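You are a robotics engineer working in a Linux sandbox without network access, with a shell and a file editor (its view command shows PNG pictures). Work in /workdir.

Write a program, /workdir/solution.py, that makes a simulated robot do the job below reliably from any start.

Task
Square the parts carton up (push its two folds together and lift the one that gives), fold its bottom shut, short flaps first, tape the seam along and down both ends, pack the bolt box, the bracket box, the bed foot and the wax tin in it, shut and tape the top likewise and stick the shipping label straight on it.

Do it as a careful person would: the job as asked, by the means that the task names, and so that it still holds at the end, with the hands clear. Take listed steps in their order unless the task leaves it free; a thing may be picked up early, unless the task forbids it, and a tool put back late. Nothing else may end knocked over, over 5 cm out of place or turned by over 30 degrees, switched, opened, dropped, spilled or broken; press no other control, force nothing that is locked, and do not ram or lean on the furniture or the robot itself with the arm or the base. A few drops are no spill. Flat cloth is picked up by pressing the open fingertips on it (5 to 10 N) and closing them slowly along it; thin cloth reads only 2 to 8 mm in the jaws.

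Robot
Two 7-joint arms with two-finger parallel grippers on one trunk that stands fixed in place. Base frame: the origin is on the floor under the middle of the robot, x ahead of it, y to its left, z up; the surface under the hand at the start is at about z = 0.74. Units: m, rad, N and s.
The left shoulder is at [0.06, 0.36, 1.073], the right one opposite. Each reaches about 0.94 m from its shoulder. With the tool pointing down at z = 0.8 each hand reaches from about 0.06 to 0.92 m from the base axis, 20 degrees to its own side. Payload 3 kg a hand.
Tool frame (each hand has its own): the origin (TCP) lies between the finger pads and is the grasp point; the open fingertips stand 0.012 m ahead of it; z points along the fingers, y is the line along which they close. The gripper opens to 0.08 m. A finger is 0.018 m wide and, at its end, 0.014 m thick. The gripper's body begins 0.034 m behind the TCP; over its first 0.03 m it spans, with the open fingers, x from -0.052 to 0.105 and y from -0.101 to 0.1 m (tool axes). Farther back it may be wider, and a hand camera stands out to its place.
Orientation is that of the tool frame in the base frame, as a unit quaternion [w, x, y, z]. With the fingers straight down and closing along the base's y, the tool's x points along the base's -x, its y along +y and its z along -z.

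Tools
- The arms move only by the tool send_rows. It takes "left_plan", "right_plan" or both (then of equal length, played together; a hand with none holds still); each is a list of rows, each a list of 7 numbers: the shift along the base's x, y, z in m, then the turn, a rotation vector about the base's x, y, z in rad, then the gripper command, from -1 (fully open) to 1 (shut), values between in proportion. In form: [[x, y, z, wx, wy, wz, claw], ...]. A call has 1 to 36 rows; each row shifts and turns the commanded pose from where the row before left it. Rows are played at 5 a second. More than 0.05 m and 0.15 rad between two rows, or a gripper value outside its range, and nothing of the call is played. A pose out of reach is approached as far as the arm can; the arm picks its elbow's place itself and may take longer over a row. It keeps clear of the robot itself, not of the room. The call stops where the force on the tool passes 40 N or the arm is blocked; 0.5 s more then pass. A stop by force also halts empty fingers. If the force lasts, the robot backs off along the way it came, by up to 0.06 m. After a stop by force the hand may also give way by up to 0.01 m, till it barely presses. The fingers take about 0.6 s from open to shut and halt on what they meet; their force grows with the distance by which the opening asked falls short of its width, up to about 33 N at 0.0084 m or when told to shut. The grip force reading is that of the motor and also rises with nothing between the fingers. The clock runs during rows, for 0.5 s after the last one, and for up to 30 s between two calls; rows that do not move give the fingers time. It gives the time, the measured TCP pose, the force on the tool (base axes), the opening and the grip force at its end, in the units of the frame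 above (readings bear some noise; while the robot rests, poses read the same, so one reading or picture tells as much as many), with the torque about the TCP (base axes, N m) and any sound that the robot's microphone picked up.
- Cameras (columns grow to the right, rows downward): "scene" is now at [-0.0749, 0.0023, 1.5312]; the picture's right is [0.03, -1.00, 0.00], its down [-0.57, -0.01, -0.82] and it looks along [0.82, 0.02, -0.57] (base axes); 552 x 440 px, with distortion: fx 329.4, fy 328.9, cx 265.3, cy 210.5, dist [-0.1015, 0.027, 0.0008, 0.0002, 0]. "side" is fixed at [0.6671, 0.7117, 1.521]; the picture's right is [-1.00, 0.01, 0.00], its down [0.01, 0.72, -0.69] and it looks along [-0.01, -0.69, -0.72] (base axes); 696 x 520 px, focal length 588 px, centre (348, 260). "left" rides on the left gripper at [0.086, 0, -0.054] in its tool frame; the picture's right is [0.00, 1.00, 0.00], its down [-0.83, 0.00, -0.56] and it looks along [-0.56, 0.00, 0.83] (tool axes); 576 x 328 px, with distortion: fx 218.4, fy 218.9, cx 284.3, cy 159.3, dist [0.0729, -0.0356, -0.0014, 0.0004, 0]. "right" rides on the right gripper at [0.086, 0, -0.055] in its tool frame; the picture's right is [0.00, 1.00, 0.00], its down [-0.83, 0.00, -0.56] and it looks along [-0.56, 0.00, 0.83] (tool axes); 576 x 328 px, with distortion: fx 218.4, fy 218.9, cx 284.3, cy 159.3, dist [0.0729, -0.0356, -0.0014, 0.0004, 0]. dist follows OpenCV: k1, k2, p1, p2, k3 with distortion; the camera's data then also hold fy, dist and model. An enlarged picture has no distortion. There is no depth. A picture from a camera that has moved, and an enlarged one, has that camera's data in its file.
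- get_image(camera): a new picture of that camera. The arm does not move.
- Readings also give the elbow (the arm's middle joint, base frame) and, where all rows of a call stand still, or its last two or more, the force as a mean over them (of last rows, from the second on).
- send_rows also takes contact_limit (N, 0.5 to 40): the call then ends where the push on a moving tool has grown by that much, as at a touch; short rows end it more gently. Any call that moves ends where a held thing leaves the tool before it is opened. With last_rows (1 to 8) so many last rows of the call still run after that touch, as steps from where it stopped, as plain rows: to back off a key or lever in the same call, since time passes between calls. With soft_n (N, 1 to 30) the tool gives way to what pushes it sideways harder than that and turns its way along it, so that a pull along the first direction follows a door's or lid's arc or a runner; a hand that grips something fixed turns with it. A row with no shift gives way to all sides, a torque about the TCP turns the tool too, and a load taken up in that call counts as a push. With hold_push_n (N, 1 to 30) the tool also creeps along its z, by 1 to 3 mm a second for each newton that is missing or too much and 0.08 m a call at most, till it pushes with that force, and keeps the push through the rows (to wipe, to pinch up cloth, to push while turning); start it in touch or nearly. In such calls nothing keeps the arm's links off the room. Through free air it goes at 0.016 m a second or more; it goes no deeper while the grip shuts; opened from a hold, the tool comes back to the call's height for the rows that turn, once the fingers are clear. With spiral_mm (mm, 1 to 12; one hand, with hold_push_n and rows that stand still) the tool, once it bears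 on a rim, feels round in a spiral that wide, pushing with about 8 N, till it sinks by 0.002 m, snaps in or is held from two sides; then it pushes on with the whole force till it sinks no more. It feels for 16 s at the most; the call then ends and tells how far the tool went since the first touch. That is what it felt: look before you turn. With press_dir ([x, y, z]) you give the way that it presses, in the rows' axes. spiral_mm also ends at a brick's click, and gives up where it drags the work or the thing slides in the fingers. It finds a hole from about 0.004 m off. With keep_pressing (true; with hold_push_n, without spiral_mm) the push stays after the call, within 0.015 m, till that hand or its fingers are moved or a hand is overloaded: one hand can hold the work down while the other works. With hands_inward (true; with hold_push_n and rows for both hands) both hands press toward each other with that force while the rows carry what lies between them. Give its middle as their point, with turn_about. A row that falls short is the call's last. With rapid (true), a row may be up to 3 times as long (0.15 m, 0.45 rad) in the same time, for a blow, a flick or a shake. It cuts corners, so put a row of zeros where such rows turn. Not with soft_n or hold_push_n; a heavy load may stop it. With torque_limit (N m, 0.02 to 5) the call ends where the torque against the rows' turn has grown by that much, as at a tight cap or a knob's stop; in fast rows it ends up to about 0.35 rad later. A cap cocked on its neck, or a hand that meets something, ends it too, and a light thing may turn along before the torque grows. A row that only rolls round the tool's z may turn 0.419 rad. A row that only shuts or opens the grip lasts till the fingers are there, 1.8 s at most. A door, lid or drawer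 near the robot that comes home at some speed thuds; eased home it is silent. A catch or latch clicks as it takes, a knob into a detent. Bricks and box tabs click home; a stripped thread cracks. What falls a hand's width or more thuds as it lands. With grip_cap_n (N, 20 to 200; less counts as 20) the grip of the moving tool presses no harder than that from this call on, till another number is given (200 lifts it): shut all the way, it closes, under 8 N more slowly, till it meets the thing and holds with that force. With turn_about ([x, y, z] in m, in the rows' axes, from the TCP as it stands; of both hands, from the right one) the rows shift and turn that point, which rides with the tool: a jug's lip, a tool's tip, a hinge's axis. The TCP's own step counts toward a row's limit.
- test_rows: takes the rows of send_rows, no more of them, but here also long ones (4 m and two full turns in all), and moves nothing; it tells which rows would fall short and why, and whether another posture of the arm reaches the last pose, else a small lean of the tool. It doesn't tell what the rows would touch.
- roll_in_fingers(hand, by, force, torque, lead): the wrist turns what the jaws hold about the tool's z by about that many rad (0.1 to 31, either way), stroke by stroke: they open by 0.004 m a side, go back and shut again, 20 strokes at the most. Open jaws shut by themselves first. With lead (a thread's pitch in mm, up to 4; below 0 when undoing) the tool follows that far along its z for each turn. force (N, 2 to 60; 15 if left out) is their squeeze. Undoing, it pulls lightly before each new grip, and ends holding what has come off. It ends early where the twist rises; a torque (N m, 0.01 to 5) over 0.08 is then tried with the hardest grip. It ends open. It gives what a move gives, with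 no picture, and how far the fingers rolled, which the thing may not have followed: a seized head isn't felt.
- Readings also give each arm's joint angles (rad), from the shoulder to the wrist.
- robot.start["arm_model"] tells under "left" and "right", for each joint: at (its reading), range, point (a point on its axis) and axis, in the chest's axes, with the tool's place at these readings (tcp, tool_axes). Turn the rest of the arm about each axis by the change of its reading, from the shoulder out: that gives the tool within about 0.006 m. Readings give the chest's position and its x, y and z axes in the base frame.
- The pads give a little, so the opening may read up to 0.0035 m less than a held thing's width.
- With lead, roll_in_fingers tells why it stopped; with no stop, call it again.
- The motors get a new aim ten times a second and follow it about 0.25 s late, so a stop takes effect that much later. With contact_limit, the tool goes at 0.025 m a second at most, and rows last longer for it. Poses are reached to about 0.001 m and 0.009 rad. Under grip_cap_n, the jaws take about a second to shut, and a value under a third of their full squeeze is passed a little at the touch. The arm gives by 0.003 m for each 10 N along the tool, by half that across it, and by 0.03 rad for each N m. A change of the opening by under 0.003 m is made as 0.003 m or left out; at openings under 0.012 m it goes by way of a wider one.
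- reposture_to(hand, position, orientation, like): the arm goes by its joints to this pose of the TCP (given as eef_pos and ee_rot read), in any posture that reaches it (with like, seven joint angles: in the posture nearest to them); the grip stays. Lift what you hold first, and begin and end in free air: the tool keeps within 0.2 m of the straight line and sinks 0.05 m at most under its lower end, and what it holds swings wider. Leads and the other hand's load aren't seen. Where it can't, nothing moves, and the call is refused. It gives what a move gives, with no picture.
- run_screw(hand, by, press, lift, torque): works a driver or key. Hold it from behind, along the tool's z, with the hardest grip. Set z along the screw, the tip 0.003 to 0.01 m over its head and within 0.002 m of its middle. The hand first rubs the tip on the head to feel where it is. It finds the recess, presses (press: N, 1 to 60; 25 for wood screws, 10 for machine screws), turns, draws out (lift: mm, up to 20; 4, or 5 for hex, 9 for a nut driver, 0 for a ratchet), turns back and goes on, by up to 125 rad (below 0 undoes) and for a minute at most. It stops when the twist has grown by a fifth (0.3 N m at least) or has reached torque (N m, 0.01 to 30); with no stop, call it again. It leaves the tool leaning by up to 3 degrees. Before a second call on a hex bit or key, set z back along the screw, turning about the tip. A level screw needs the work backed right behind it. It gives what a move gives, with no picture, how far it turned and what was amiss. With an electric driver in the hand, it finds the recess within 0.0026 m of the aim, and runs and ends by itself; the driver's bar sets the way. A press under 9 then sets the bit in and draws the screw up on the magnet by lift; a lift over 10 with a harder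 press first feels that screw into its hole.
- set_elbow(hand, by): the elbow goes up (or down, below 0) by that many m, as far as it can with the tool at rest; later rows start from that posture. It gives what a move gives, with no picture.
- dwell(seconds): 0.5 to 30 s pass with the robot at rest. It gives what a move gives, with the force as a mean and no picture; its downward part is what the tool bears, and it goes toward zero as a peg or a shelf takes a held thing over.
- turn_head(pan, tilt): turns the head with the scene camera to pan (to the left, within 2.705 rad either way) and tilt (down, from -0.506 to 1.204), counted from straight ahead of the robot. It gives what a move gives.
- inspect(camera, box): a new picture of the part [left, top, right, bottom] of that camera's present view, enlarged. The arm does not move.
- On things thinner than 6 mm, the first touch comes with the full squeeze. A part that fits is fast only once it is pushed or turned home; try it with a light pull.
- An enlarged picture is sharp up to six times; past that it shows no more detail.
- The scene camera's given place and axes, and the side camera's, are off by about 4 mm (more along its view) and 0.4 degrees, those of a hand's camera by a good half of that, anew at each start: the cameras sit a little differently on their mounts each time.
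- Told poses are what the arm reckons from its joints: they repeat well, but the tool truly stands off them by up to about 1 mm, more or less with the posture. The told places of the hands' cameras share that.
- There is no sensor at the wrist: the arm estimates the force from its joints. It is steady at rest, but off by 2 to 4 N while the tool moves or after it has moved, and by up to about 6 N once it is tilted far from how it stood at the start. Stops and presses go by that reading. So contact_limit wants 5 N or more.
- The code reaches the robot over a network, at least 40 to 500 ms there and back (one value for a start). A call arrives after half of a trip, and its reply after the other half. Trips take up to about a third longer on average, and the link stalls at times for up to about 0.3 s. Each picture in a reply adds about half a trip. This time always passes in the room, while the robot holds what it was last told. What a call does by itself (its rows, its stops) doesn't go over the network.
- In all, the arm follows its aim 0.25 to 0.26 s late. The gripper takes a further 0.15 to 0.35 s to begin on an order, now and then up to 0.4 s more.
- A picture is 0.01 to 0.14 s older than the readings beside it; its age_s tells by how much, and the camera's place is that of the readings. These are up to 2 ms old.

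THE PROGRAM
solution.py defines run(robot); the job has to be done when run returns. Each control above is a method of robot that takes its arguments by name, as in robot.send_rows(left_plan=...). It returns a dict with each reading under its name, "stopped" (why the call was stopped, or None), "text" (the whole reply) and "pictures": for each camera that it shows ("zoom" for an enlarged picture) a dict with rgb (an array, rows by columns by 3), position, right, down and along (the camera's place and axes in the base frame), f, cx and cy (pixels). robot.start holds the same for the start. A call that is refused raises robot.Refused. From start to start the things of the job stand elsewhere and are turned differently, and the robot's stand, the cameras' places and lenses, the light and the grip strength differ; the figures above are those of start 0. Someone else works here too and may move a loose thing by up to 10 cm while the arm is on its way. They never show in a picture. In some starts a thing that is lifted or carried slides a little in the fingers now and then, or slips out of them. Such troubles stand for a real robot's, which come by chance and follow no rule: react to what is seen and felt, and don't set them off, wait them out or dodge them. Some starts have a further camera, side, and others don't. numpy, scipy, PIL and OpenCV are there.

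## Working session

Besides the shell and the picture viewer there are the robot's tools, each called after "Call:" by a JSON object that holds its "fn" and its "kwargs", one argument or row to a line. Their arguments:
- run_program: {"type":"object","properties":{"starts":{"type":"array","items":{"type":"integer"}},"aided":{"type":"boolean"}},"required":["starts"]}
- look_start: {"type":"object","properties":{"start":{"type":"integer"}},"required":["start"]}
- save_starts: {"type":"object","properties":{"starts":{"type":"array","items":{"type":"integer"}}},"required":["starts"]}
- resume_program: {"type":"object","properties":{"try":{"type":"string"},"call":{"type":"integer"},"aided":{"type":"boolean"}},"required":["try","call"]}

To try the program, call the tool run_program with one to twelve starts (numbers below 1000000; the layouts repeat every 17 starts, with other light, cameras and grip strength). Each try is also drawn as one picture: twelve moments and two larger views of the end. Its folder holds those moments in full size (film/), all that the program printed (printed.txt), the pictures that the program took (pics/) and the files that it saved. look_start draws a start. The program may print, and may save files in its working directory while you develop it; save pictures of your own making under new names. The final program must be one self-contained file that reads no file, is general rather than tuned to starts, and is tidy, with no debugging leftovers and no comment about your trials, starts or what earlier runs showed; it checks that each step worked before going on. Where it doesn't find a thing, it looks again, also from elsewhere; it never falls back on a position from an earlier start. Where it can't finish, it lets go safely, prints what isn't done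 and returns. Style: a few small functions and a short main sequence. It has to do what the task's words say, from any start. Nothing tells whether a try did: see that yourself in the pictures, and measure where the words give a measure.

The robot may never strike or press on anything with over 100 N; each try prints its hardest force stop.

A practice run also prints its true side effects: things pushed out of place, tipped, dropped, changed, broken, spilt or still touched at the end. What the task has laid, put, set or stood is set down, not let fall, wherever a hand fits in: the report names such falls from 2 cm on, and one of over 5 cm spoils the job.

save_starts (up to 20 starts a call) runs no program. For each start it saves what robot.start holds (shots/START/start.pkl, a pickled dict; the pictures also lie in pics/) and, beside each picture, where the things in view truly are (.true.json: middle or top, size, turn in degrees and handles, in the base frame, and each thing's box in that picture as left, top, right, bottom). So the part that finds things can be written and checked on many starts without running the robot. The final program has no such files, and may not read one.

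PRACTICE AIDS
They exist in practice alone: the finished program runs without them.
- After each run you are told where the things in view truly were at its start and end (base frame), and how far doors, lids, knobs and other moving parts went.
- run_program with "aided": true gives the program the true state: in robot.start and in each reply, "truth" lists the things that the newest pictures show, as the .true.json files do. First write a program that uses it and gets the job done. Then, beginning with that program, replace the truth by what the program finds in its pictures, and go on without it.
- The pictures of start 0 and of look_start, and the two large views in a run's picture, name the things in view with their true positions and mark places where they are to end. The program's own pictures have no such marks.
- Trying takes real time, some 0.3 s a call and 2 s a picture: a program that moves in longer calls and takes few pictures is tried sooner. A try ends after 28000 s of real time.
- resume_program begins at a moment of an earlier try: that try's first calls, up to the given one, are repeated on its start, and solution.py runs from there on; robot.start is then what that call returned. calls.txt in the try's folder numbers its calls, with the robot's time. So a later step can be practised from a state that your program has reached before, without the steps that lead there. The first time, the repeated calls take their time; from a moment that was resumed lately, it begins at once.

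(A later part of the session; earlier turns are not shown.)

View /tmp/side0.png

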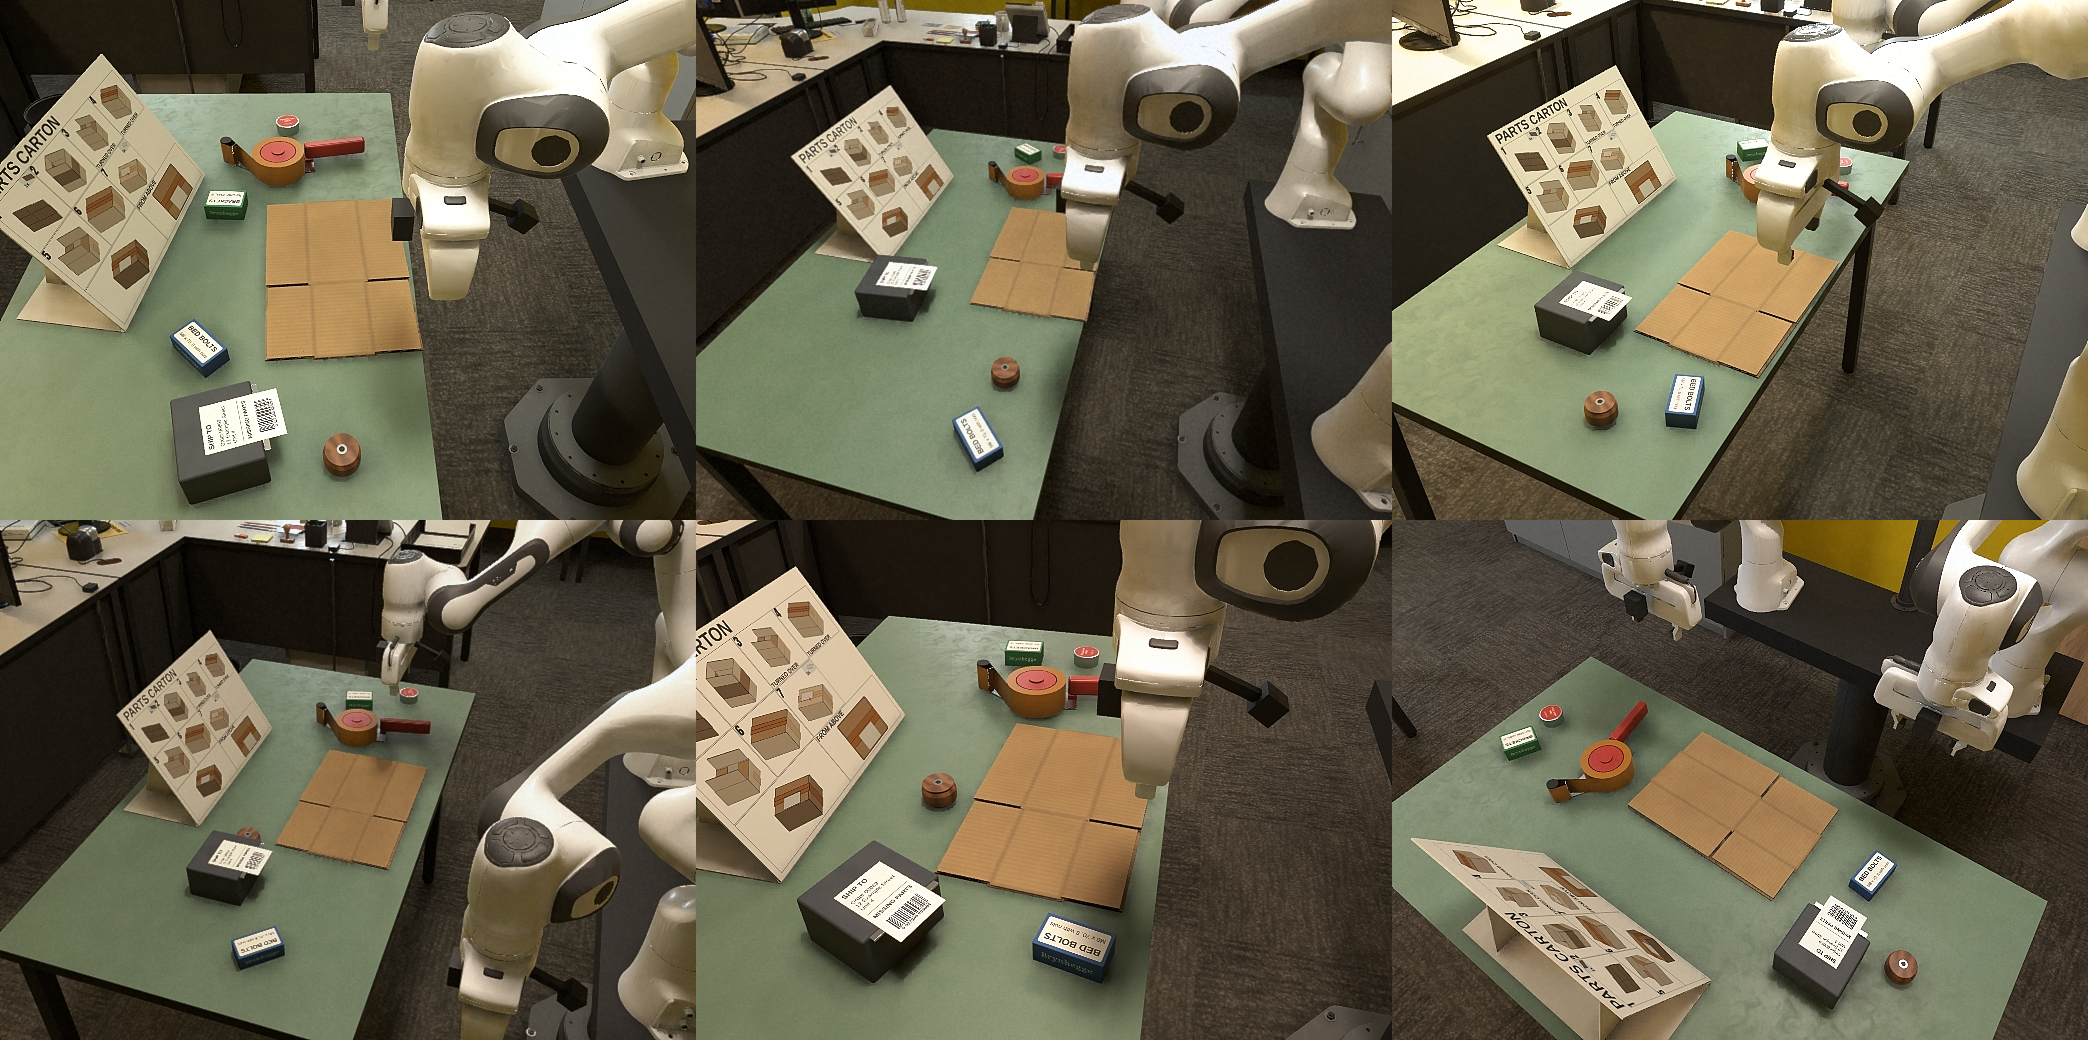

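View /tmp/side1.png

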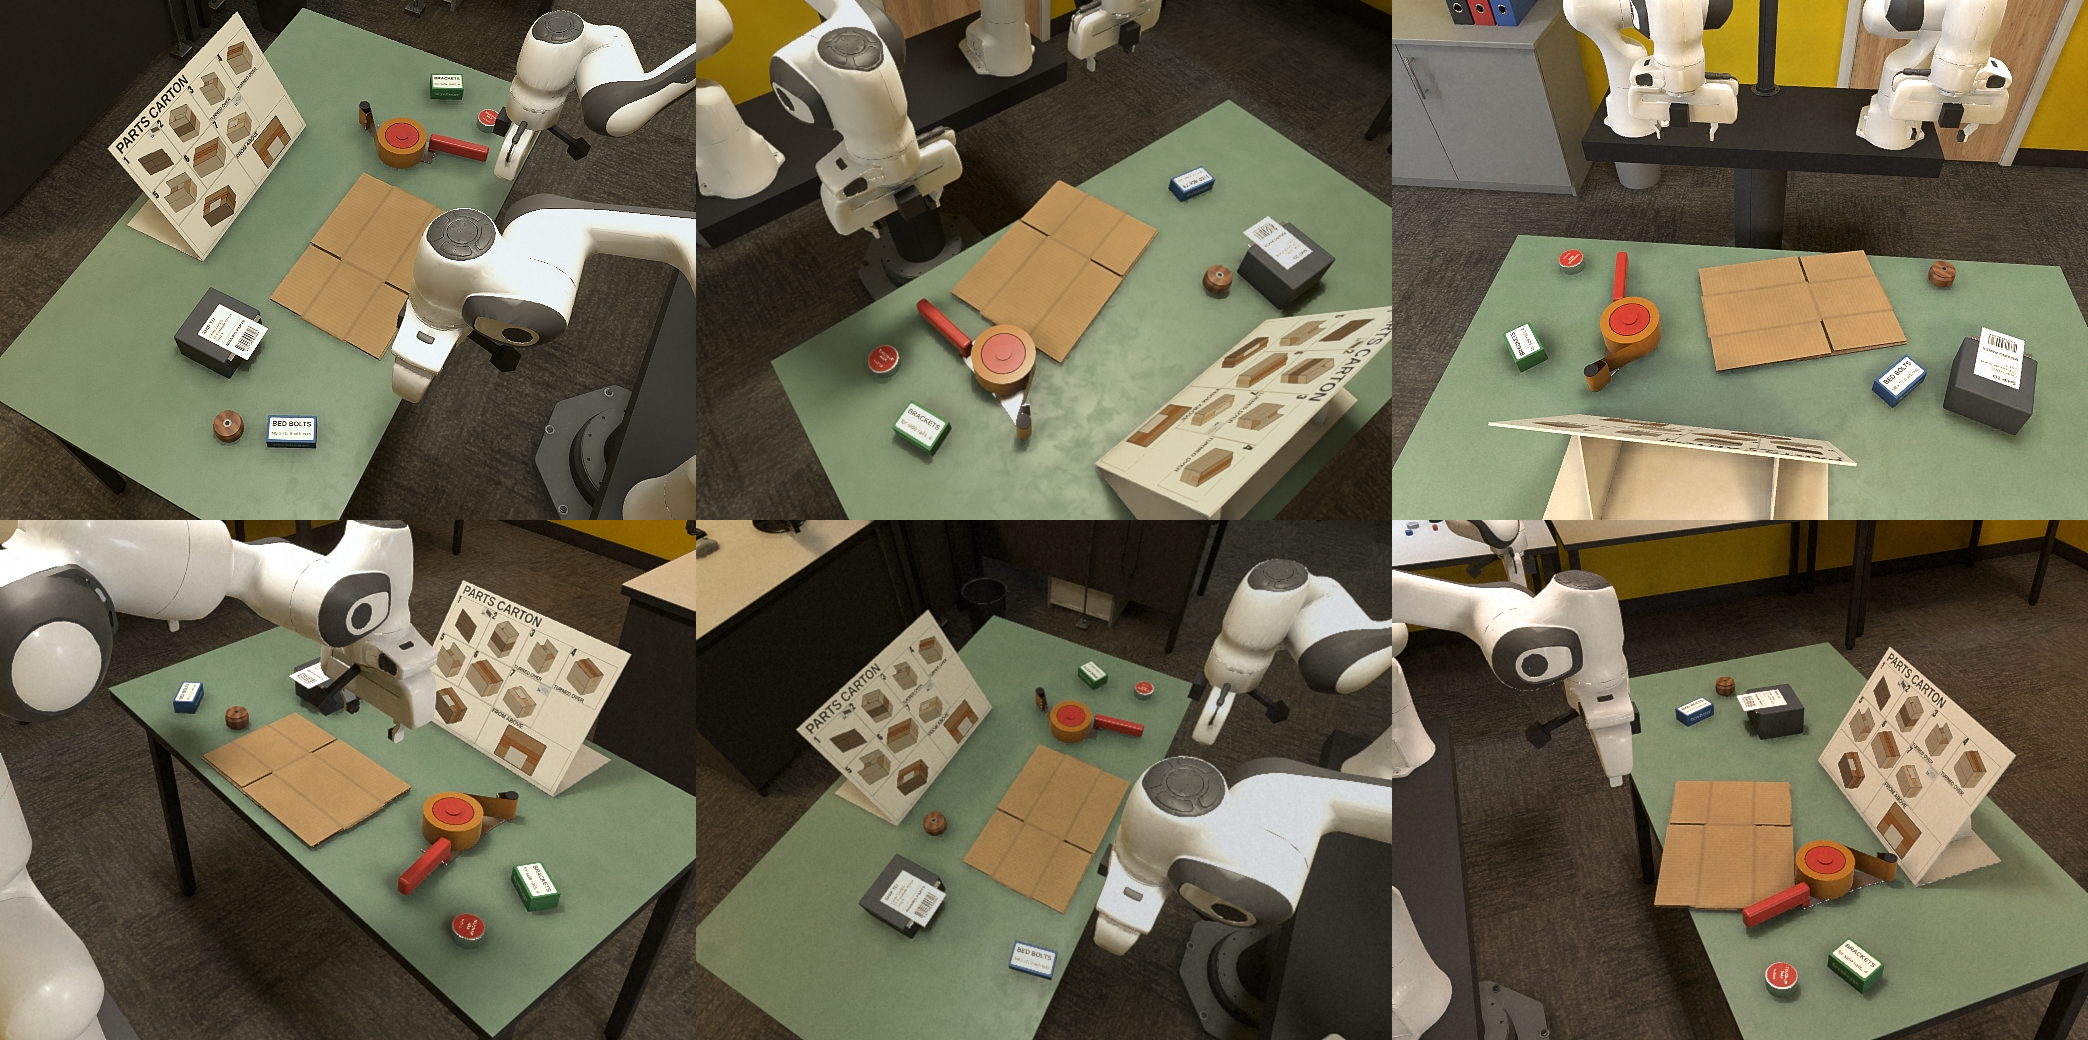

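View /tmp/side2.png

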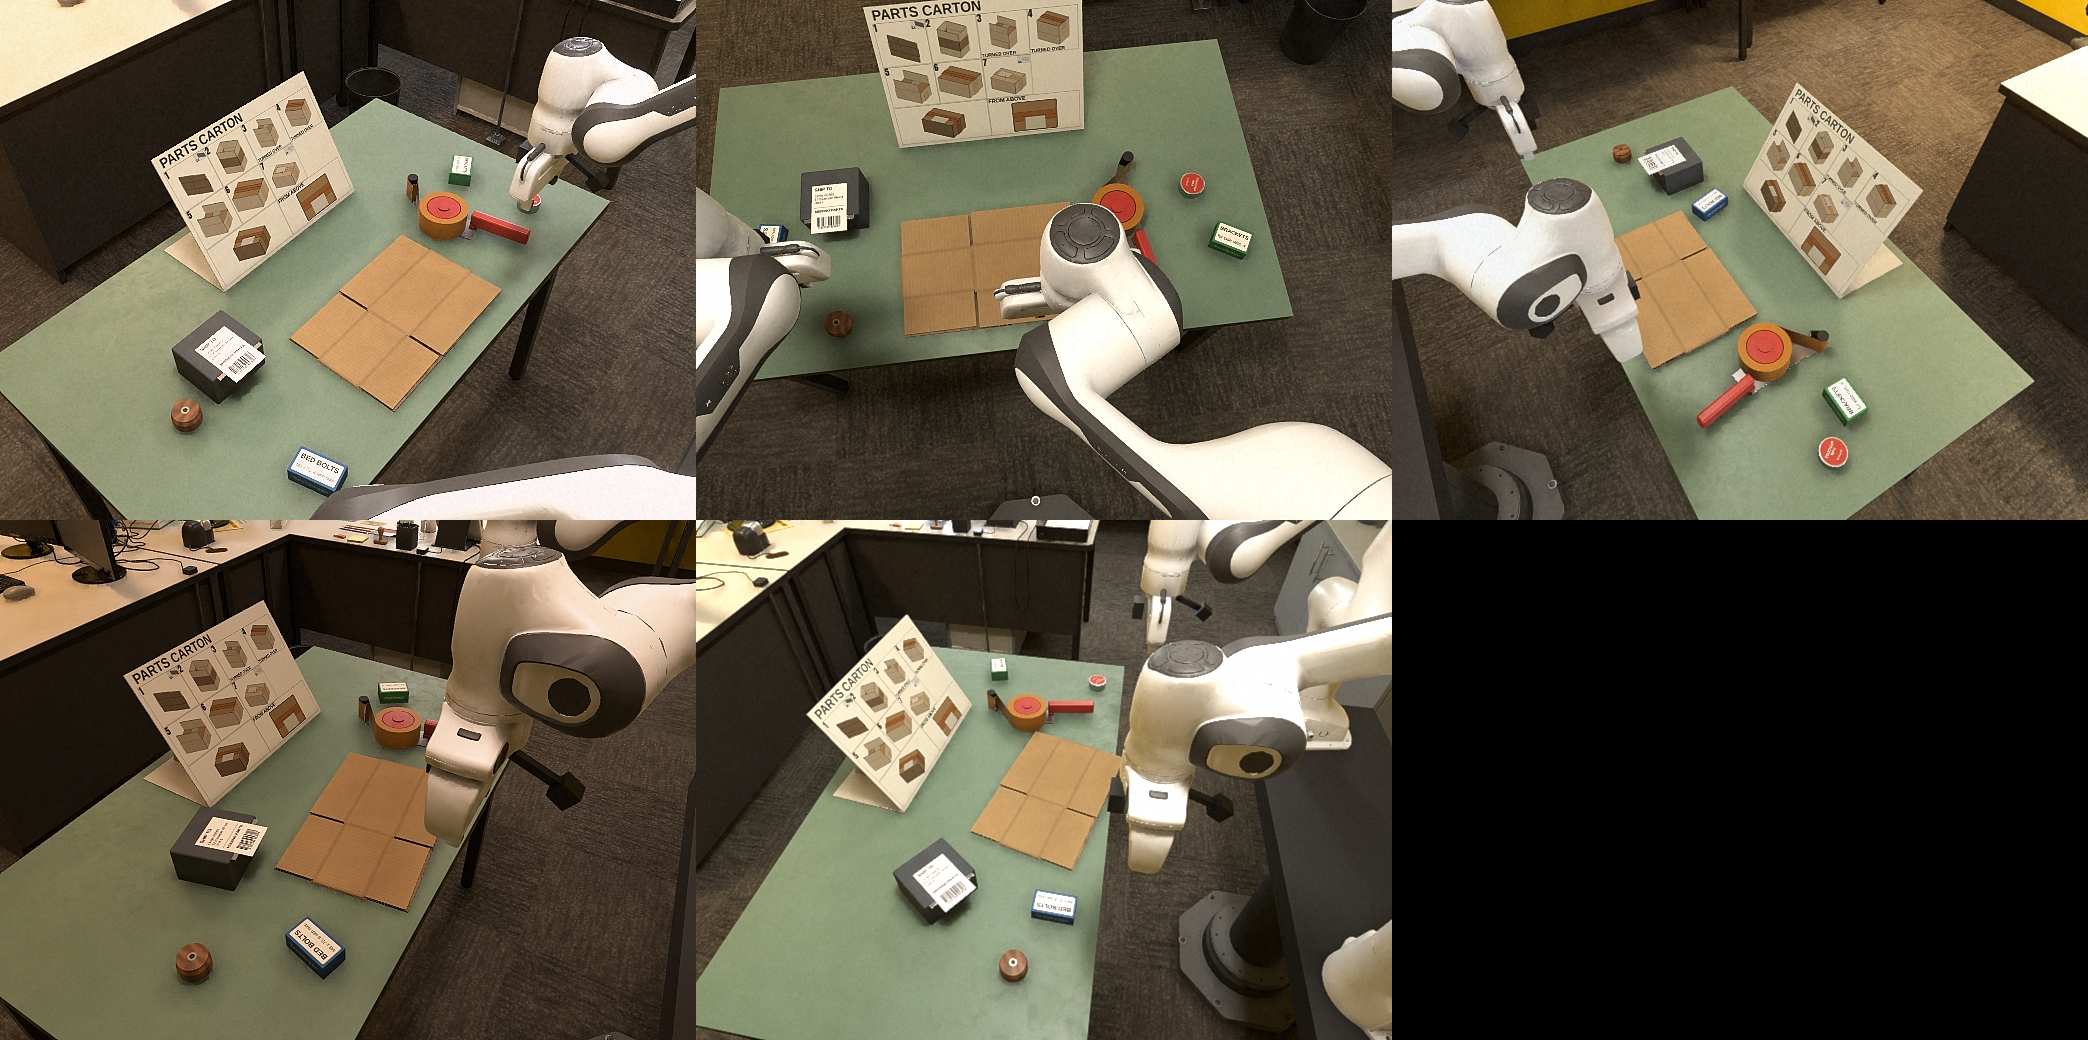

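```bash
cd /workdir; python3 -c "
import importlib.metadata as m
print(sorted((d.metadata['Name'],d.version) for d in m.distributions()))"
```

```text
[('PyOpenGL', '3.1.10'), ('absl-py', '2.2.2'), ('etils', '1.12.0'), ('fsspec', '2024.12.0'), ('glfw', '2.10.0'), ('importlib_resources', '6.4.4'), ('mujoco', '3.10.0'), ('numpy', '2.3.5'), ('opencv-python-headless', '4.12.0.88'), ('pillow', '12.3.0'), ('scipy', '1.16.1'), ('typing_extensions', '4.15.0'), ('zipp', '3.21.0')]
```

```bash
mkdir -p /workdir/dev; cd /workdir; cat > dev/base.py <<'EOF'
import numpy as np, cv2, pickle, json
from scipy.spatial.transform import Rotation as Rot
np.set_printoptions(precision=4, suppress=True, linewidth=160)
A = np.array
def unit(v): v=A(v,float); return v/np.linalg.norm(v)
def q2R(q): return Rot.from_quat([q[1],q[2],q[3],q[0]]).as_matrix()
def R2q(R): q=Rot.from_matrix(R).as_quat(); return [float(q[3]),float(q[0]),float(q[1]),float(q[2])]
def rv(v): return Rot.from_rotvec(v).as_matrix()
def rx(d): return rv([np.radians(d),0,0])
def ry(d): return rv([0,np.radians(d),0])
def rz(d): return rv([0,0,np.radians(d)])
DOWN=np.diag([-1.,1,-1])
def frame(z,x):
    z=unit(z); x=A(x,float); x=unit(x-z*(x@z)); return np.column_stack([x,np.cross(z,x),z])
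class Rig:
    def __init__(s,robot):
        s.r=robot; s.last=robot.start; s.n=0
        s.cmd={h:s.pose(h) for h in('left','right')}
        s.grip={h:(-1. if robot.start[h+'_finger_gap']>0.075 else 1.) for h in('left','right')}
    def pose(s,h): return A(s.last[h+'_eef_pos']),q2R(s.last[h+'_ee_rot'])
    def rows(s,h,way,n):
        pass
    def go(s,left=None,right=None,speed=0.04,turn=0.13,lg=None,rg=None,n=None,tag=None,**kw):
        """targets (p,R)"""
        T={'left':left,'right':right}; G={'left':lg,'right':rg}
        hs=[h for h in T if T[h] is not None or G[h] is not None]
        st={}
        N=1
        for h in hs:
            p0,R0=s.pose(h)
            if G[h] is not None: s.grip[h]=G[h]
            if T[h] is None: st[h]=np.zeros(6); continue
            p,R=T[h]
            if p is None: p=p0
            if R is None: R=R0
            d=A(p)-p0; w=Rot.from_matrix(R@R0.T).as_rotvec()
            st[h]=np.r_[d,w]
            N=max(N,int(np.ceil(max(np.linalg.norm(d)/speed,np.linalg.norm(w)/turn))))
        if n: N=max(N,n)
        k=0
        while k<N:
            m=min(36,N-k)
            s.last=s.r.send_rows(**{h+'_plan':[[*map(float,st[h]/N),s.grip[h]]]*m for h in hs},**kw)
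            k+=m
            if s.last['stopped']: break
        s.log(tag,hs,T)
        return s.last
    def log(s,tag,hs,T=None):
        s.n+=1
        o=f"[{s.n} t={s.last['t']:.1f}] {tag or ''} "
        for h in hs:
            p,R=s.pose(h)
            o+=f"{h[0]}: p={p} F={A(s.last[h+'_wrist_force']).round(1)} gap={s.last[h+'_finger_gap']} "
            if T and T[h] is not None and T[h][0] is not None:
                e=np.linalg.norm(p-T[h][0])
                if e>0.003: o+=f"ERR {e:.3f} "
            if T and T[h] is not None and T[h][1] is not None:
                e=Rot.from_matrix(R@T[h][1].T).magnitude()
                if e>0.03: o+=f"RERR {e:.3f} "
        print(o,s.last['stopped'] or '')
    def pic(s,cam,name=None,box=None):
        r=s.r.inspect(camera=cam,box=box) if box is not None else s.r.get_image(camera=cam)
        P=r['pictures']['zoom' if box is not None else cam]
        if name:
            cv2.imwrite(name+'.png',P['rgb'][:,:,::-1]); pickle.dump((P,r.get('truth')),open(name+'.pkl','wb'))
        return P
def cam_pose(target,dist,look,down):
    """tool pose such that hand camera looks along `look` at target"""
    al=A([-0.56,0,0.83]); dn=A([-0.83,0,-0.56])
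    Ct=frame(al,dn); Cw=frame(look,down)
    R=Cw@Ct.T
    c=A(target)-unit(look)*dist
    return c-R@A([0.086,0,-0.054]),R
EOF
cat > dev/e1.py <<'EOF'
def run(robot):
    g=Rig(robot)
    print(robot.start.keys())
    print([m for m in dir(robot) if not m.startswith('_')])
    r=g.go(left=([0.45,0.45,1.1],DOWN),right=([0.45,-0.45,1.1],DOWN))
    print(r['text']); print(r.keys(), r['pictures'].keys())
    g.pic('scene','a_scene')
    g.pic('scene','a_card',box=[235,130,375,235])
    g.pic('scene','a_card1',box=[245,140,315,195])
    g.pic('scene','a_card2',box=[300,140,370,195])
    g.pic('scene','a_card3',box=[245,175,345,230])
    g.pic('side','a_gun',box=[210,110,380,210])
    g.pic('side','a_feed',box=[160,370,300,510])
    g.pic('side','a_carton',box=[255,300,435,380])
    g.go(right=([0.78,-0.33,0.95],DOWN),left=([0.75,0.33,0.95],DOWN))
    g.pic('right','b_gun'); g.pic('left','b_feed')
    g.go(right=cam_pose([0.80,-0.32,0.77],0.25,[0,0,-1],[1,0,0]),left=cam_pose([0.80,0.32,0.8],0.25,[0,0,-1],[1,0,0]))
    g.pic('right','c_gun'); g.pic('left','c_feed')
    g.pic('right','c_gunz',box=[200,130,380,290])
    g.pic('right','c_gunz2',box=[200,10,380,170])
    g.pic('left','c_feedz',box=[190,80,380,250])
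EOF
cat dev/base.py dev/e1.py > solution.py
```

```text
(no output)
```

Call:
{"fn": "run_program", "kwargs": {
  "starts": [0],
  "aided": true
}}

```text
start 0: the program ran to its end; ended at 12 s after 18 calls; force stops 0; side effects: none; picture: runs/002_start0/film.png
truly, at the start (base frame, m): parts carton middle [0.671, 0.064, 0.742], turned -86.0 degrees; bolt box middle [0.893, 0.164, 0.756], turned 136.0 degrees; parts carton inside top [0.627, 0.061, 0.818], turned -86.0 degrees; bracket box middle [0.895, -0.18, 0.757], turned -3.0 degrees; bed foot middle [0.67, 0.346, 0.758], turned 161.0 degrees; wax tin middle [0.79, -0.465, 0.752], turned -170.0 degrees; shipping label middle [0.8, 0.323, 0.815], turned -74.0 degrees; parts carton left bottom flap middle [0.584, 0.094, 0.748], turned to 0.0 degrees (shut 90.0, open 0.0); parts carton left wall middle [0.669, 0.1, 0.748], turned to 2.0 degrees (shut 90.0, open 0.0); parts carton front bottom flap middle [0.583, 0.059, 0.742], turned to 0.0 degrees (shut 90.0, open 0.0); parts carton left top flap middle [0.754, 0.105, 0.748], turned to 0.0 degrees (shut 90.0, open 0.0); red tape gun middle [0.764, -0.321, 0.769], turned 10.0 degrees; parts carton back bottom flap middle [0.593, -0.091, 0.751], turned to 0.0 degrees (shut 90.0, open 0.0); parts carton front top flap middle [0.76, 0.07, 0.742], turned to 0.0 degrees (shut 90.0, open 0.0); parts carton back wall middle [0.681, -0.085, 0.751], turned to 178.0 degrees (shut 90.0, open 0.0); label feeder middle [0.83, 0.331, 0.777], turned -74.0 degrees
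truly, at the end (base frame, m): parts carton middle [0.671, 0.064, 0.742], turned -86.0 degrees; bolt box middle [0.893, 0.164, 0.756], turned 136.0 degrees; parts carton inside top [0.627, 0.061, 0.818], turned -86.0 degrees; bracket box middle [0.895, -0.18, 0.757], turned -3.0 degrees; bed foot middle [0.67, 0.346, 0.758], turned 161.0 degrees; wax tin middle [0.79, -0.465, 0.752], turned -170.0 degrees; shipping label middle [0.8, 0.323, 0.815], turned -74.0 degrees; red tape gun middle [0.764, -0.321, 0.769], turned 10.0 degrees; label feeder middle [0.83, 0.331, 0.777], turned -74.0 degrees; parts carton right top flap middle [0.768, -0.114, 0.744], turned to -0.0 degrees (shut 90.0, open 0.0); parts carton left top flap middle [0.754, 0.105, 0.748], turned to 0.0 degrees (shut 90.0, open 0.0); parts carton right wall middle [0.684, -0.12, 0.744], turned to 2.0 degrees (shut 90.0, open 0.0); parts carton back top flap middle [0.77, -0.079, 0.751], turned to 0.0 degrees (shut 90.0, open 0.0); parts carton back wall middle [0.681, -0.085, 0.751], turned to 178.0 degrees (shut 90.0, open 0.0); parts carton left wall middle [0.669, 0.1, 0.748], turned to 2.0 degrees (shut 90.0, open 0.0); parts carton front top flap middle [0.76, 0.07, 0.742], turned to 0.0 degrees (shut 90.0, open 0.0)
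truly, parts that move: parts carton left bottom flap turns from 90 (shut) to 0 (open) degrees: 0 at the start, 0 to 0 on the way, 0 at the end; parts carton left wall turns from 90 (shut) to 0 (open) degrees: 2 at the start, 2 to 2 on the way, 2 at the end; parts carton front bottom flap turns from 90 (shut) to 0 (open) degrees: 0 at the start, 0 to 0 on the way, 0 at the end; parts carton left top flap turns from 90 (shut) to 0 (open) degrees: 0 at the start, 0 to 0 on the way, 0 at the end; parts carton back bottom flap turns from 90 (shut) to 0 (open) degrees: 0 at the start, 0 to 0 on the way, 0 at the end; parts carton front top flap turns from 90 (shut) to 0 (open) degrees: 0 at the start, 0 to 0 on the way, 0 at the end; parts carton back wall turns from 90 (shut) to 0 (open) degrees: 178 at the start, 178 to 178 on the way, 178 at the end; parts carton back top flap turns from 90 (shut) to 0 (open) degrees: 0 at the start, 0 to 0 on the way, 0 at the end
dict_keys(['stopped', 'text', 't', 'left_eef_pos', 'left_ee_rot', 'left_wrist_force', 'left_wrist_torque', 'left_finger_gap', 'left_grasp_force', 'left_joint angles', 'left_elbow', 'right_eef_pos', 'right_ee_rot', 'right_wrist_force', 'right_wrist_torque', 'right_finger_gap', 'right_grasp_force', 'right_joint angles', 'right_elbow', 'chest position', 'chest axes', 'head pan, tilt', 'truth', 'pictures', 'arm_model'])
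['Refused', 'start']
[1 t=2.2]  l: p=[0.4498 0.4501 1.1002] F=[ 1.4 -0.5 -0.4] gap=0.08 r: p=[ 0.4497 -0.4501  1.1001] F=[-2.8  0.6 -1.8] gap=0.08  
t: 2.2
left_eef_pos: [0.4498, 0.4501, 1.1002]
left_ee_rot: [0.0, 0.0, 1.0, -0.001]
left_wrist_force: [1.4, -0.5, -0.4]
left_wrist_torque: [0.05, 0.25, -0.02]
left_finger_gap: 0.08
left_grasp_force: 0.0
left_joint angles: [-0.024, -0.483, -0.183, 2.473, -0.091, 1.147, -0.148]
left_elbow: [-0.015, 0.3731, 1.3908]
right_eef_pos: [0.4497, -0.4501, 1.1001]
right_ee_rot: [0.001, 0.0, 1.0, 0.001]
right_wrist_force: [-2.8, 0.6, -1.8]
right_wrist_torque: [0.16, -0.22, 0.02]
right_finger_gap: 0.08
right_grasp_force: 0.0
right_joint angles: [-0.082, -0.482, -0.131, 2.477, -0.065, 1.141, -0.171]
right_elbow: [-0.0138, -0.3649, 1.391]
left joints allow a turn about the tool's z of: [4.363, -3.316]
right joints allow a turn about the tool's z of: [3.316, -4.363]
chest position: [-0.0004, -0.0, 1.0729]
chest axes: [[1.0, 0.0, 0.0002], [0.0, 1.0, 0.0], [-0.0002, 0.0, 1.0]]
head pan, tilt: [0.026, 0.609]
dict_keys(['stopped', 'text', 't', 'left_eef_pos', 'left_ee_rot', 'left_wrist_force', 'left_wrist_torque', 'left_finger_gap', 'left_grasp_force', 'left_joint angles', 'left_elbow', 'right_eef_pos', 'right_ee_rot', 'right_wrist_force', 'right_wrist_torque', 'right_finger_gap', 'right_grasp_force', 'right_joint angles', 'right_elbow', "left joints allow a turn about the tool's z of", "right joints allow a turn about the tool's z of", 'chest position', 'chest axes', 'head pan, tilt', 'truth', 'pictures']) dict_keys([])
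[2 t=7.3]  l: p=[0.7498 0.3305 0.9504] F=[ 1.2 -0.7  0.8] gap=0.08 r: p=[ 0.7799 -0.3302  0.9494] F=[-1.4  1.5  0.4] gap=0.08  
[3 t=10.4]  l: p=[0.7949 0.3253 0.9533] F=[2.3 1.1 0.2] gap=0.08 ERR 0.047 RERR 0.298 r: p=[ 0.8056 -0.326   0.9398] F=[-2.1 -0.7  0.2] gap=0.08 ERR 0.038 RERR 0.339
```

```bash
cd /workdir; ls -R runs/002_start0 | head -80; cat runs/002_start0/calls.txt; cat > dev/mont.py <<'EOF'
import sys
from PIL import Image, ImageDraw
import os
args=sys.argv[1:]
cols=int(args[0]); w=int(args[1]); fs=args[2:]
ims=[Image.open(f).convert('RGB') for f in fs]
ims=[i.resize((w,int(i.height*w/i.width)),Image.LANCZOS) for i in ims]
rows=[ims[i:i+cols] for i in range(0,len(ims),cols)]
H=sum(max(i.height for i in r) for r in rows)
W=Image.new('RGB',(w*cols,H)); y=0;k=0
d=ImageDraw.Draw(W)
for r in rows:
    for j,i in enumerate(r):
        W.paste(i,(j*w,y)); d.rectangle([j*w,y,j*w+7*len(os.path.basename(fs[k])),y+12],fill=(0,0,0)); d.text((j*w+2,y),os.path.basename(fs[k]),fill=(255,255,0));k+=1
    y+=max(i.height for i in r)
W.save('/tmp/m.png')
EOF
cd runs/002_start0; python3 ../../dev/mont.py 2 900 $(find . -name 'a_card*.png'|sort)
```

```text
runs/002_start0:
a_card.pkl
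a_card.png
a_card1.pkl
a_card1.png
a_card2.pkl
a_card2.png
a_card3.pkl
a_card3.png
a_carton.pkl
a_carton.png
a_feed.pkl
a_feed.png
a_gun.pkl
a_gun.png
a_scene.pkl
a_scene.png
b_feed.pkl
b_feed.png
b_gun.pkl
b_gun.png
c_feed.pkl
c_feed.png
c_feedz.pkl
c_feedz.png
c_gun.pkl
c_gun.png
c_gunz.pkl
c_gunz.png
c_gunz2.pkl
c_gunz2.png
calls.txt
film
film.png
pics
printed.txt
solution.py

runs/002_start0/film:
00_0s.png
01_0s.png
02_2s.png
03_2s.png
04_2s.png
05_2s.png
06_7s.png
07_7s.png
08_7s.png
09_7s.png
10_12s.png
11_12s.png

runs/002_start0/pics:
000_left.json
000_left.png
000_right.json
000_right.png
000_scene.json
000_scene.png
000_side.json
000_side.png
002_scene.json
002_scene.png
003_zoom.json
003_zoom.png
004_zoom.json
004_zoom.png
005_zoom.json
005_zoom.png
006_zoom.json
006_zoom.png
007_zoom.json
007_zoom.png
008_zoom.json
008_zoom.png
009_zoom.json
009_zoom.png
012_right.json
012_right.png
013_left.json
1 2.2 s send_rows
2 2.3 s get_image
3 2.5 s inspect
4 2.7 s inspect
5 3.0 s inspect
6 3.2 s inspect
7 3.4 s inspect
8 3.6 s inspect
9 3.9 s inspect
10 7.3 s send_rows
11 7.5 s get_image
12 7.7 s get_image
13 10.4 s send_rows
14 10.5 s get_image
15 10.7 s get_image
16 11.0 s inspect
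17 11.2 s inspect
18 11.4 s inspect
```

View /tmp/m.png

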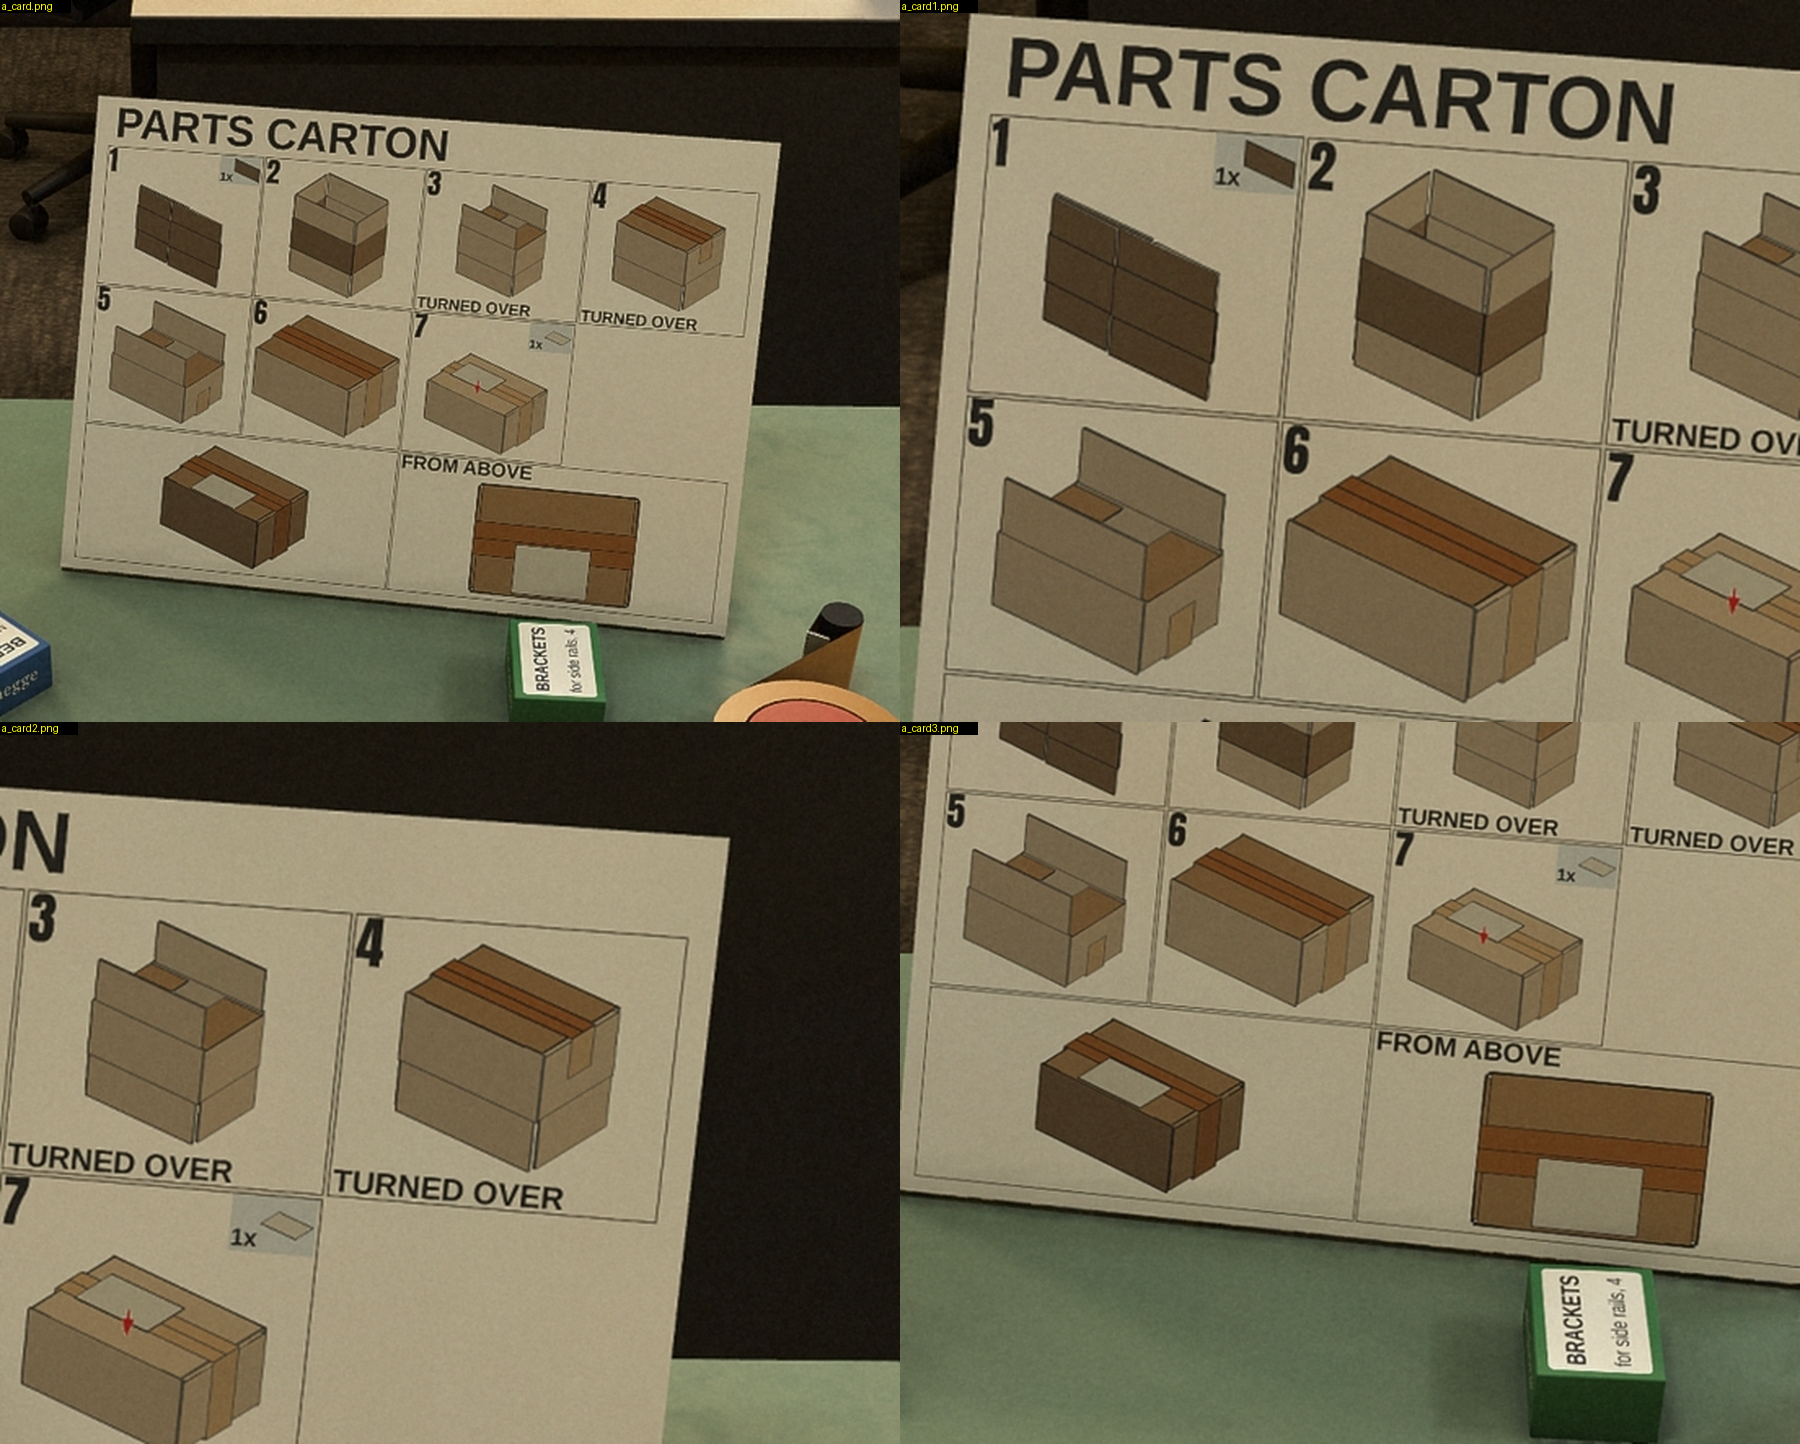

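```bash
cd /workdir/runs/002_start0; python3 ../../dev/mont.py 2 900 a_gun.png a_feed.png c_gunz.png c_gunz2.png; cp /tmp/m.png /tmp/m1.png;  python3 ../../dev/mont.py 2 900 a_carton.png c_feedz.png b_gun.png b_feed.png c_gun.png c_feed.png
```

```text
(no output)
```

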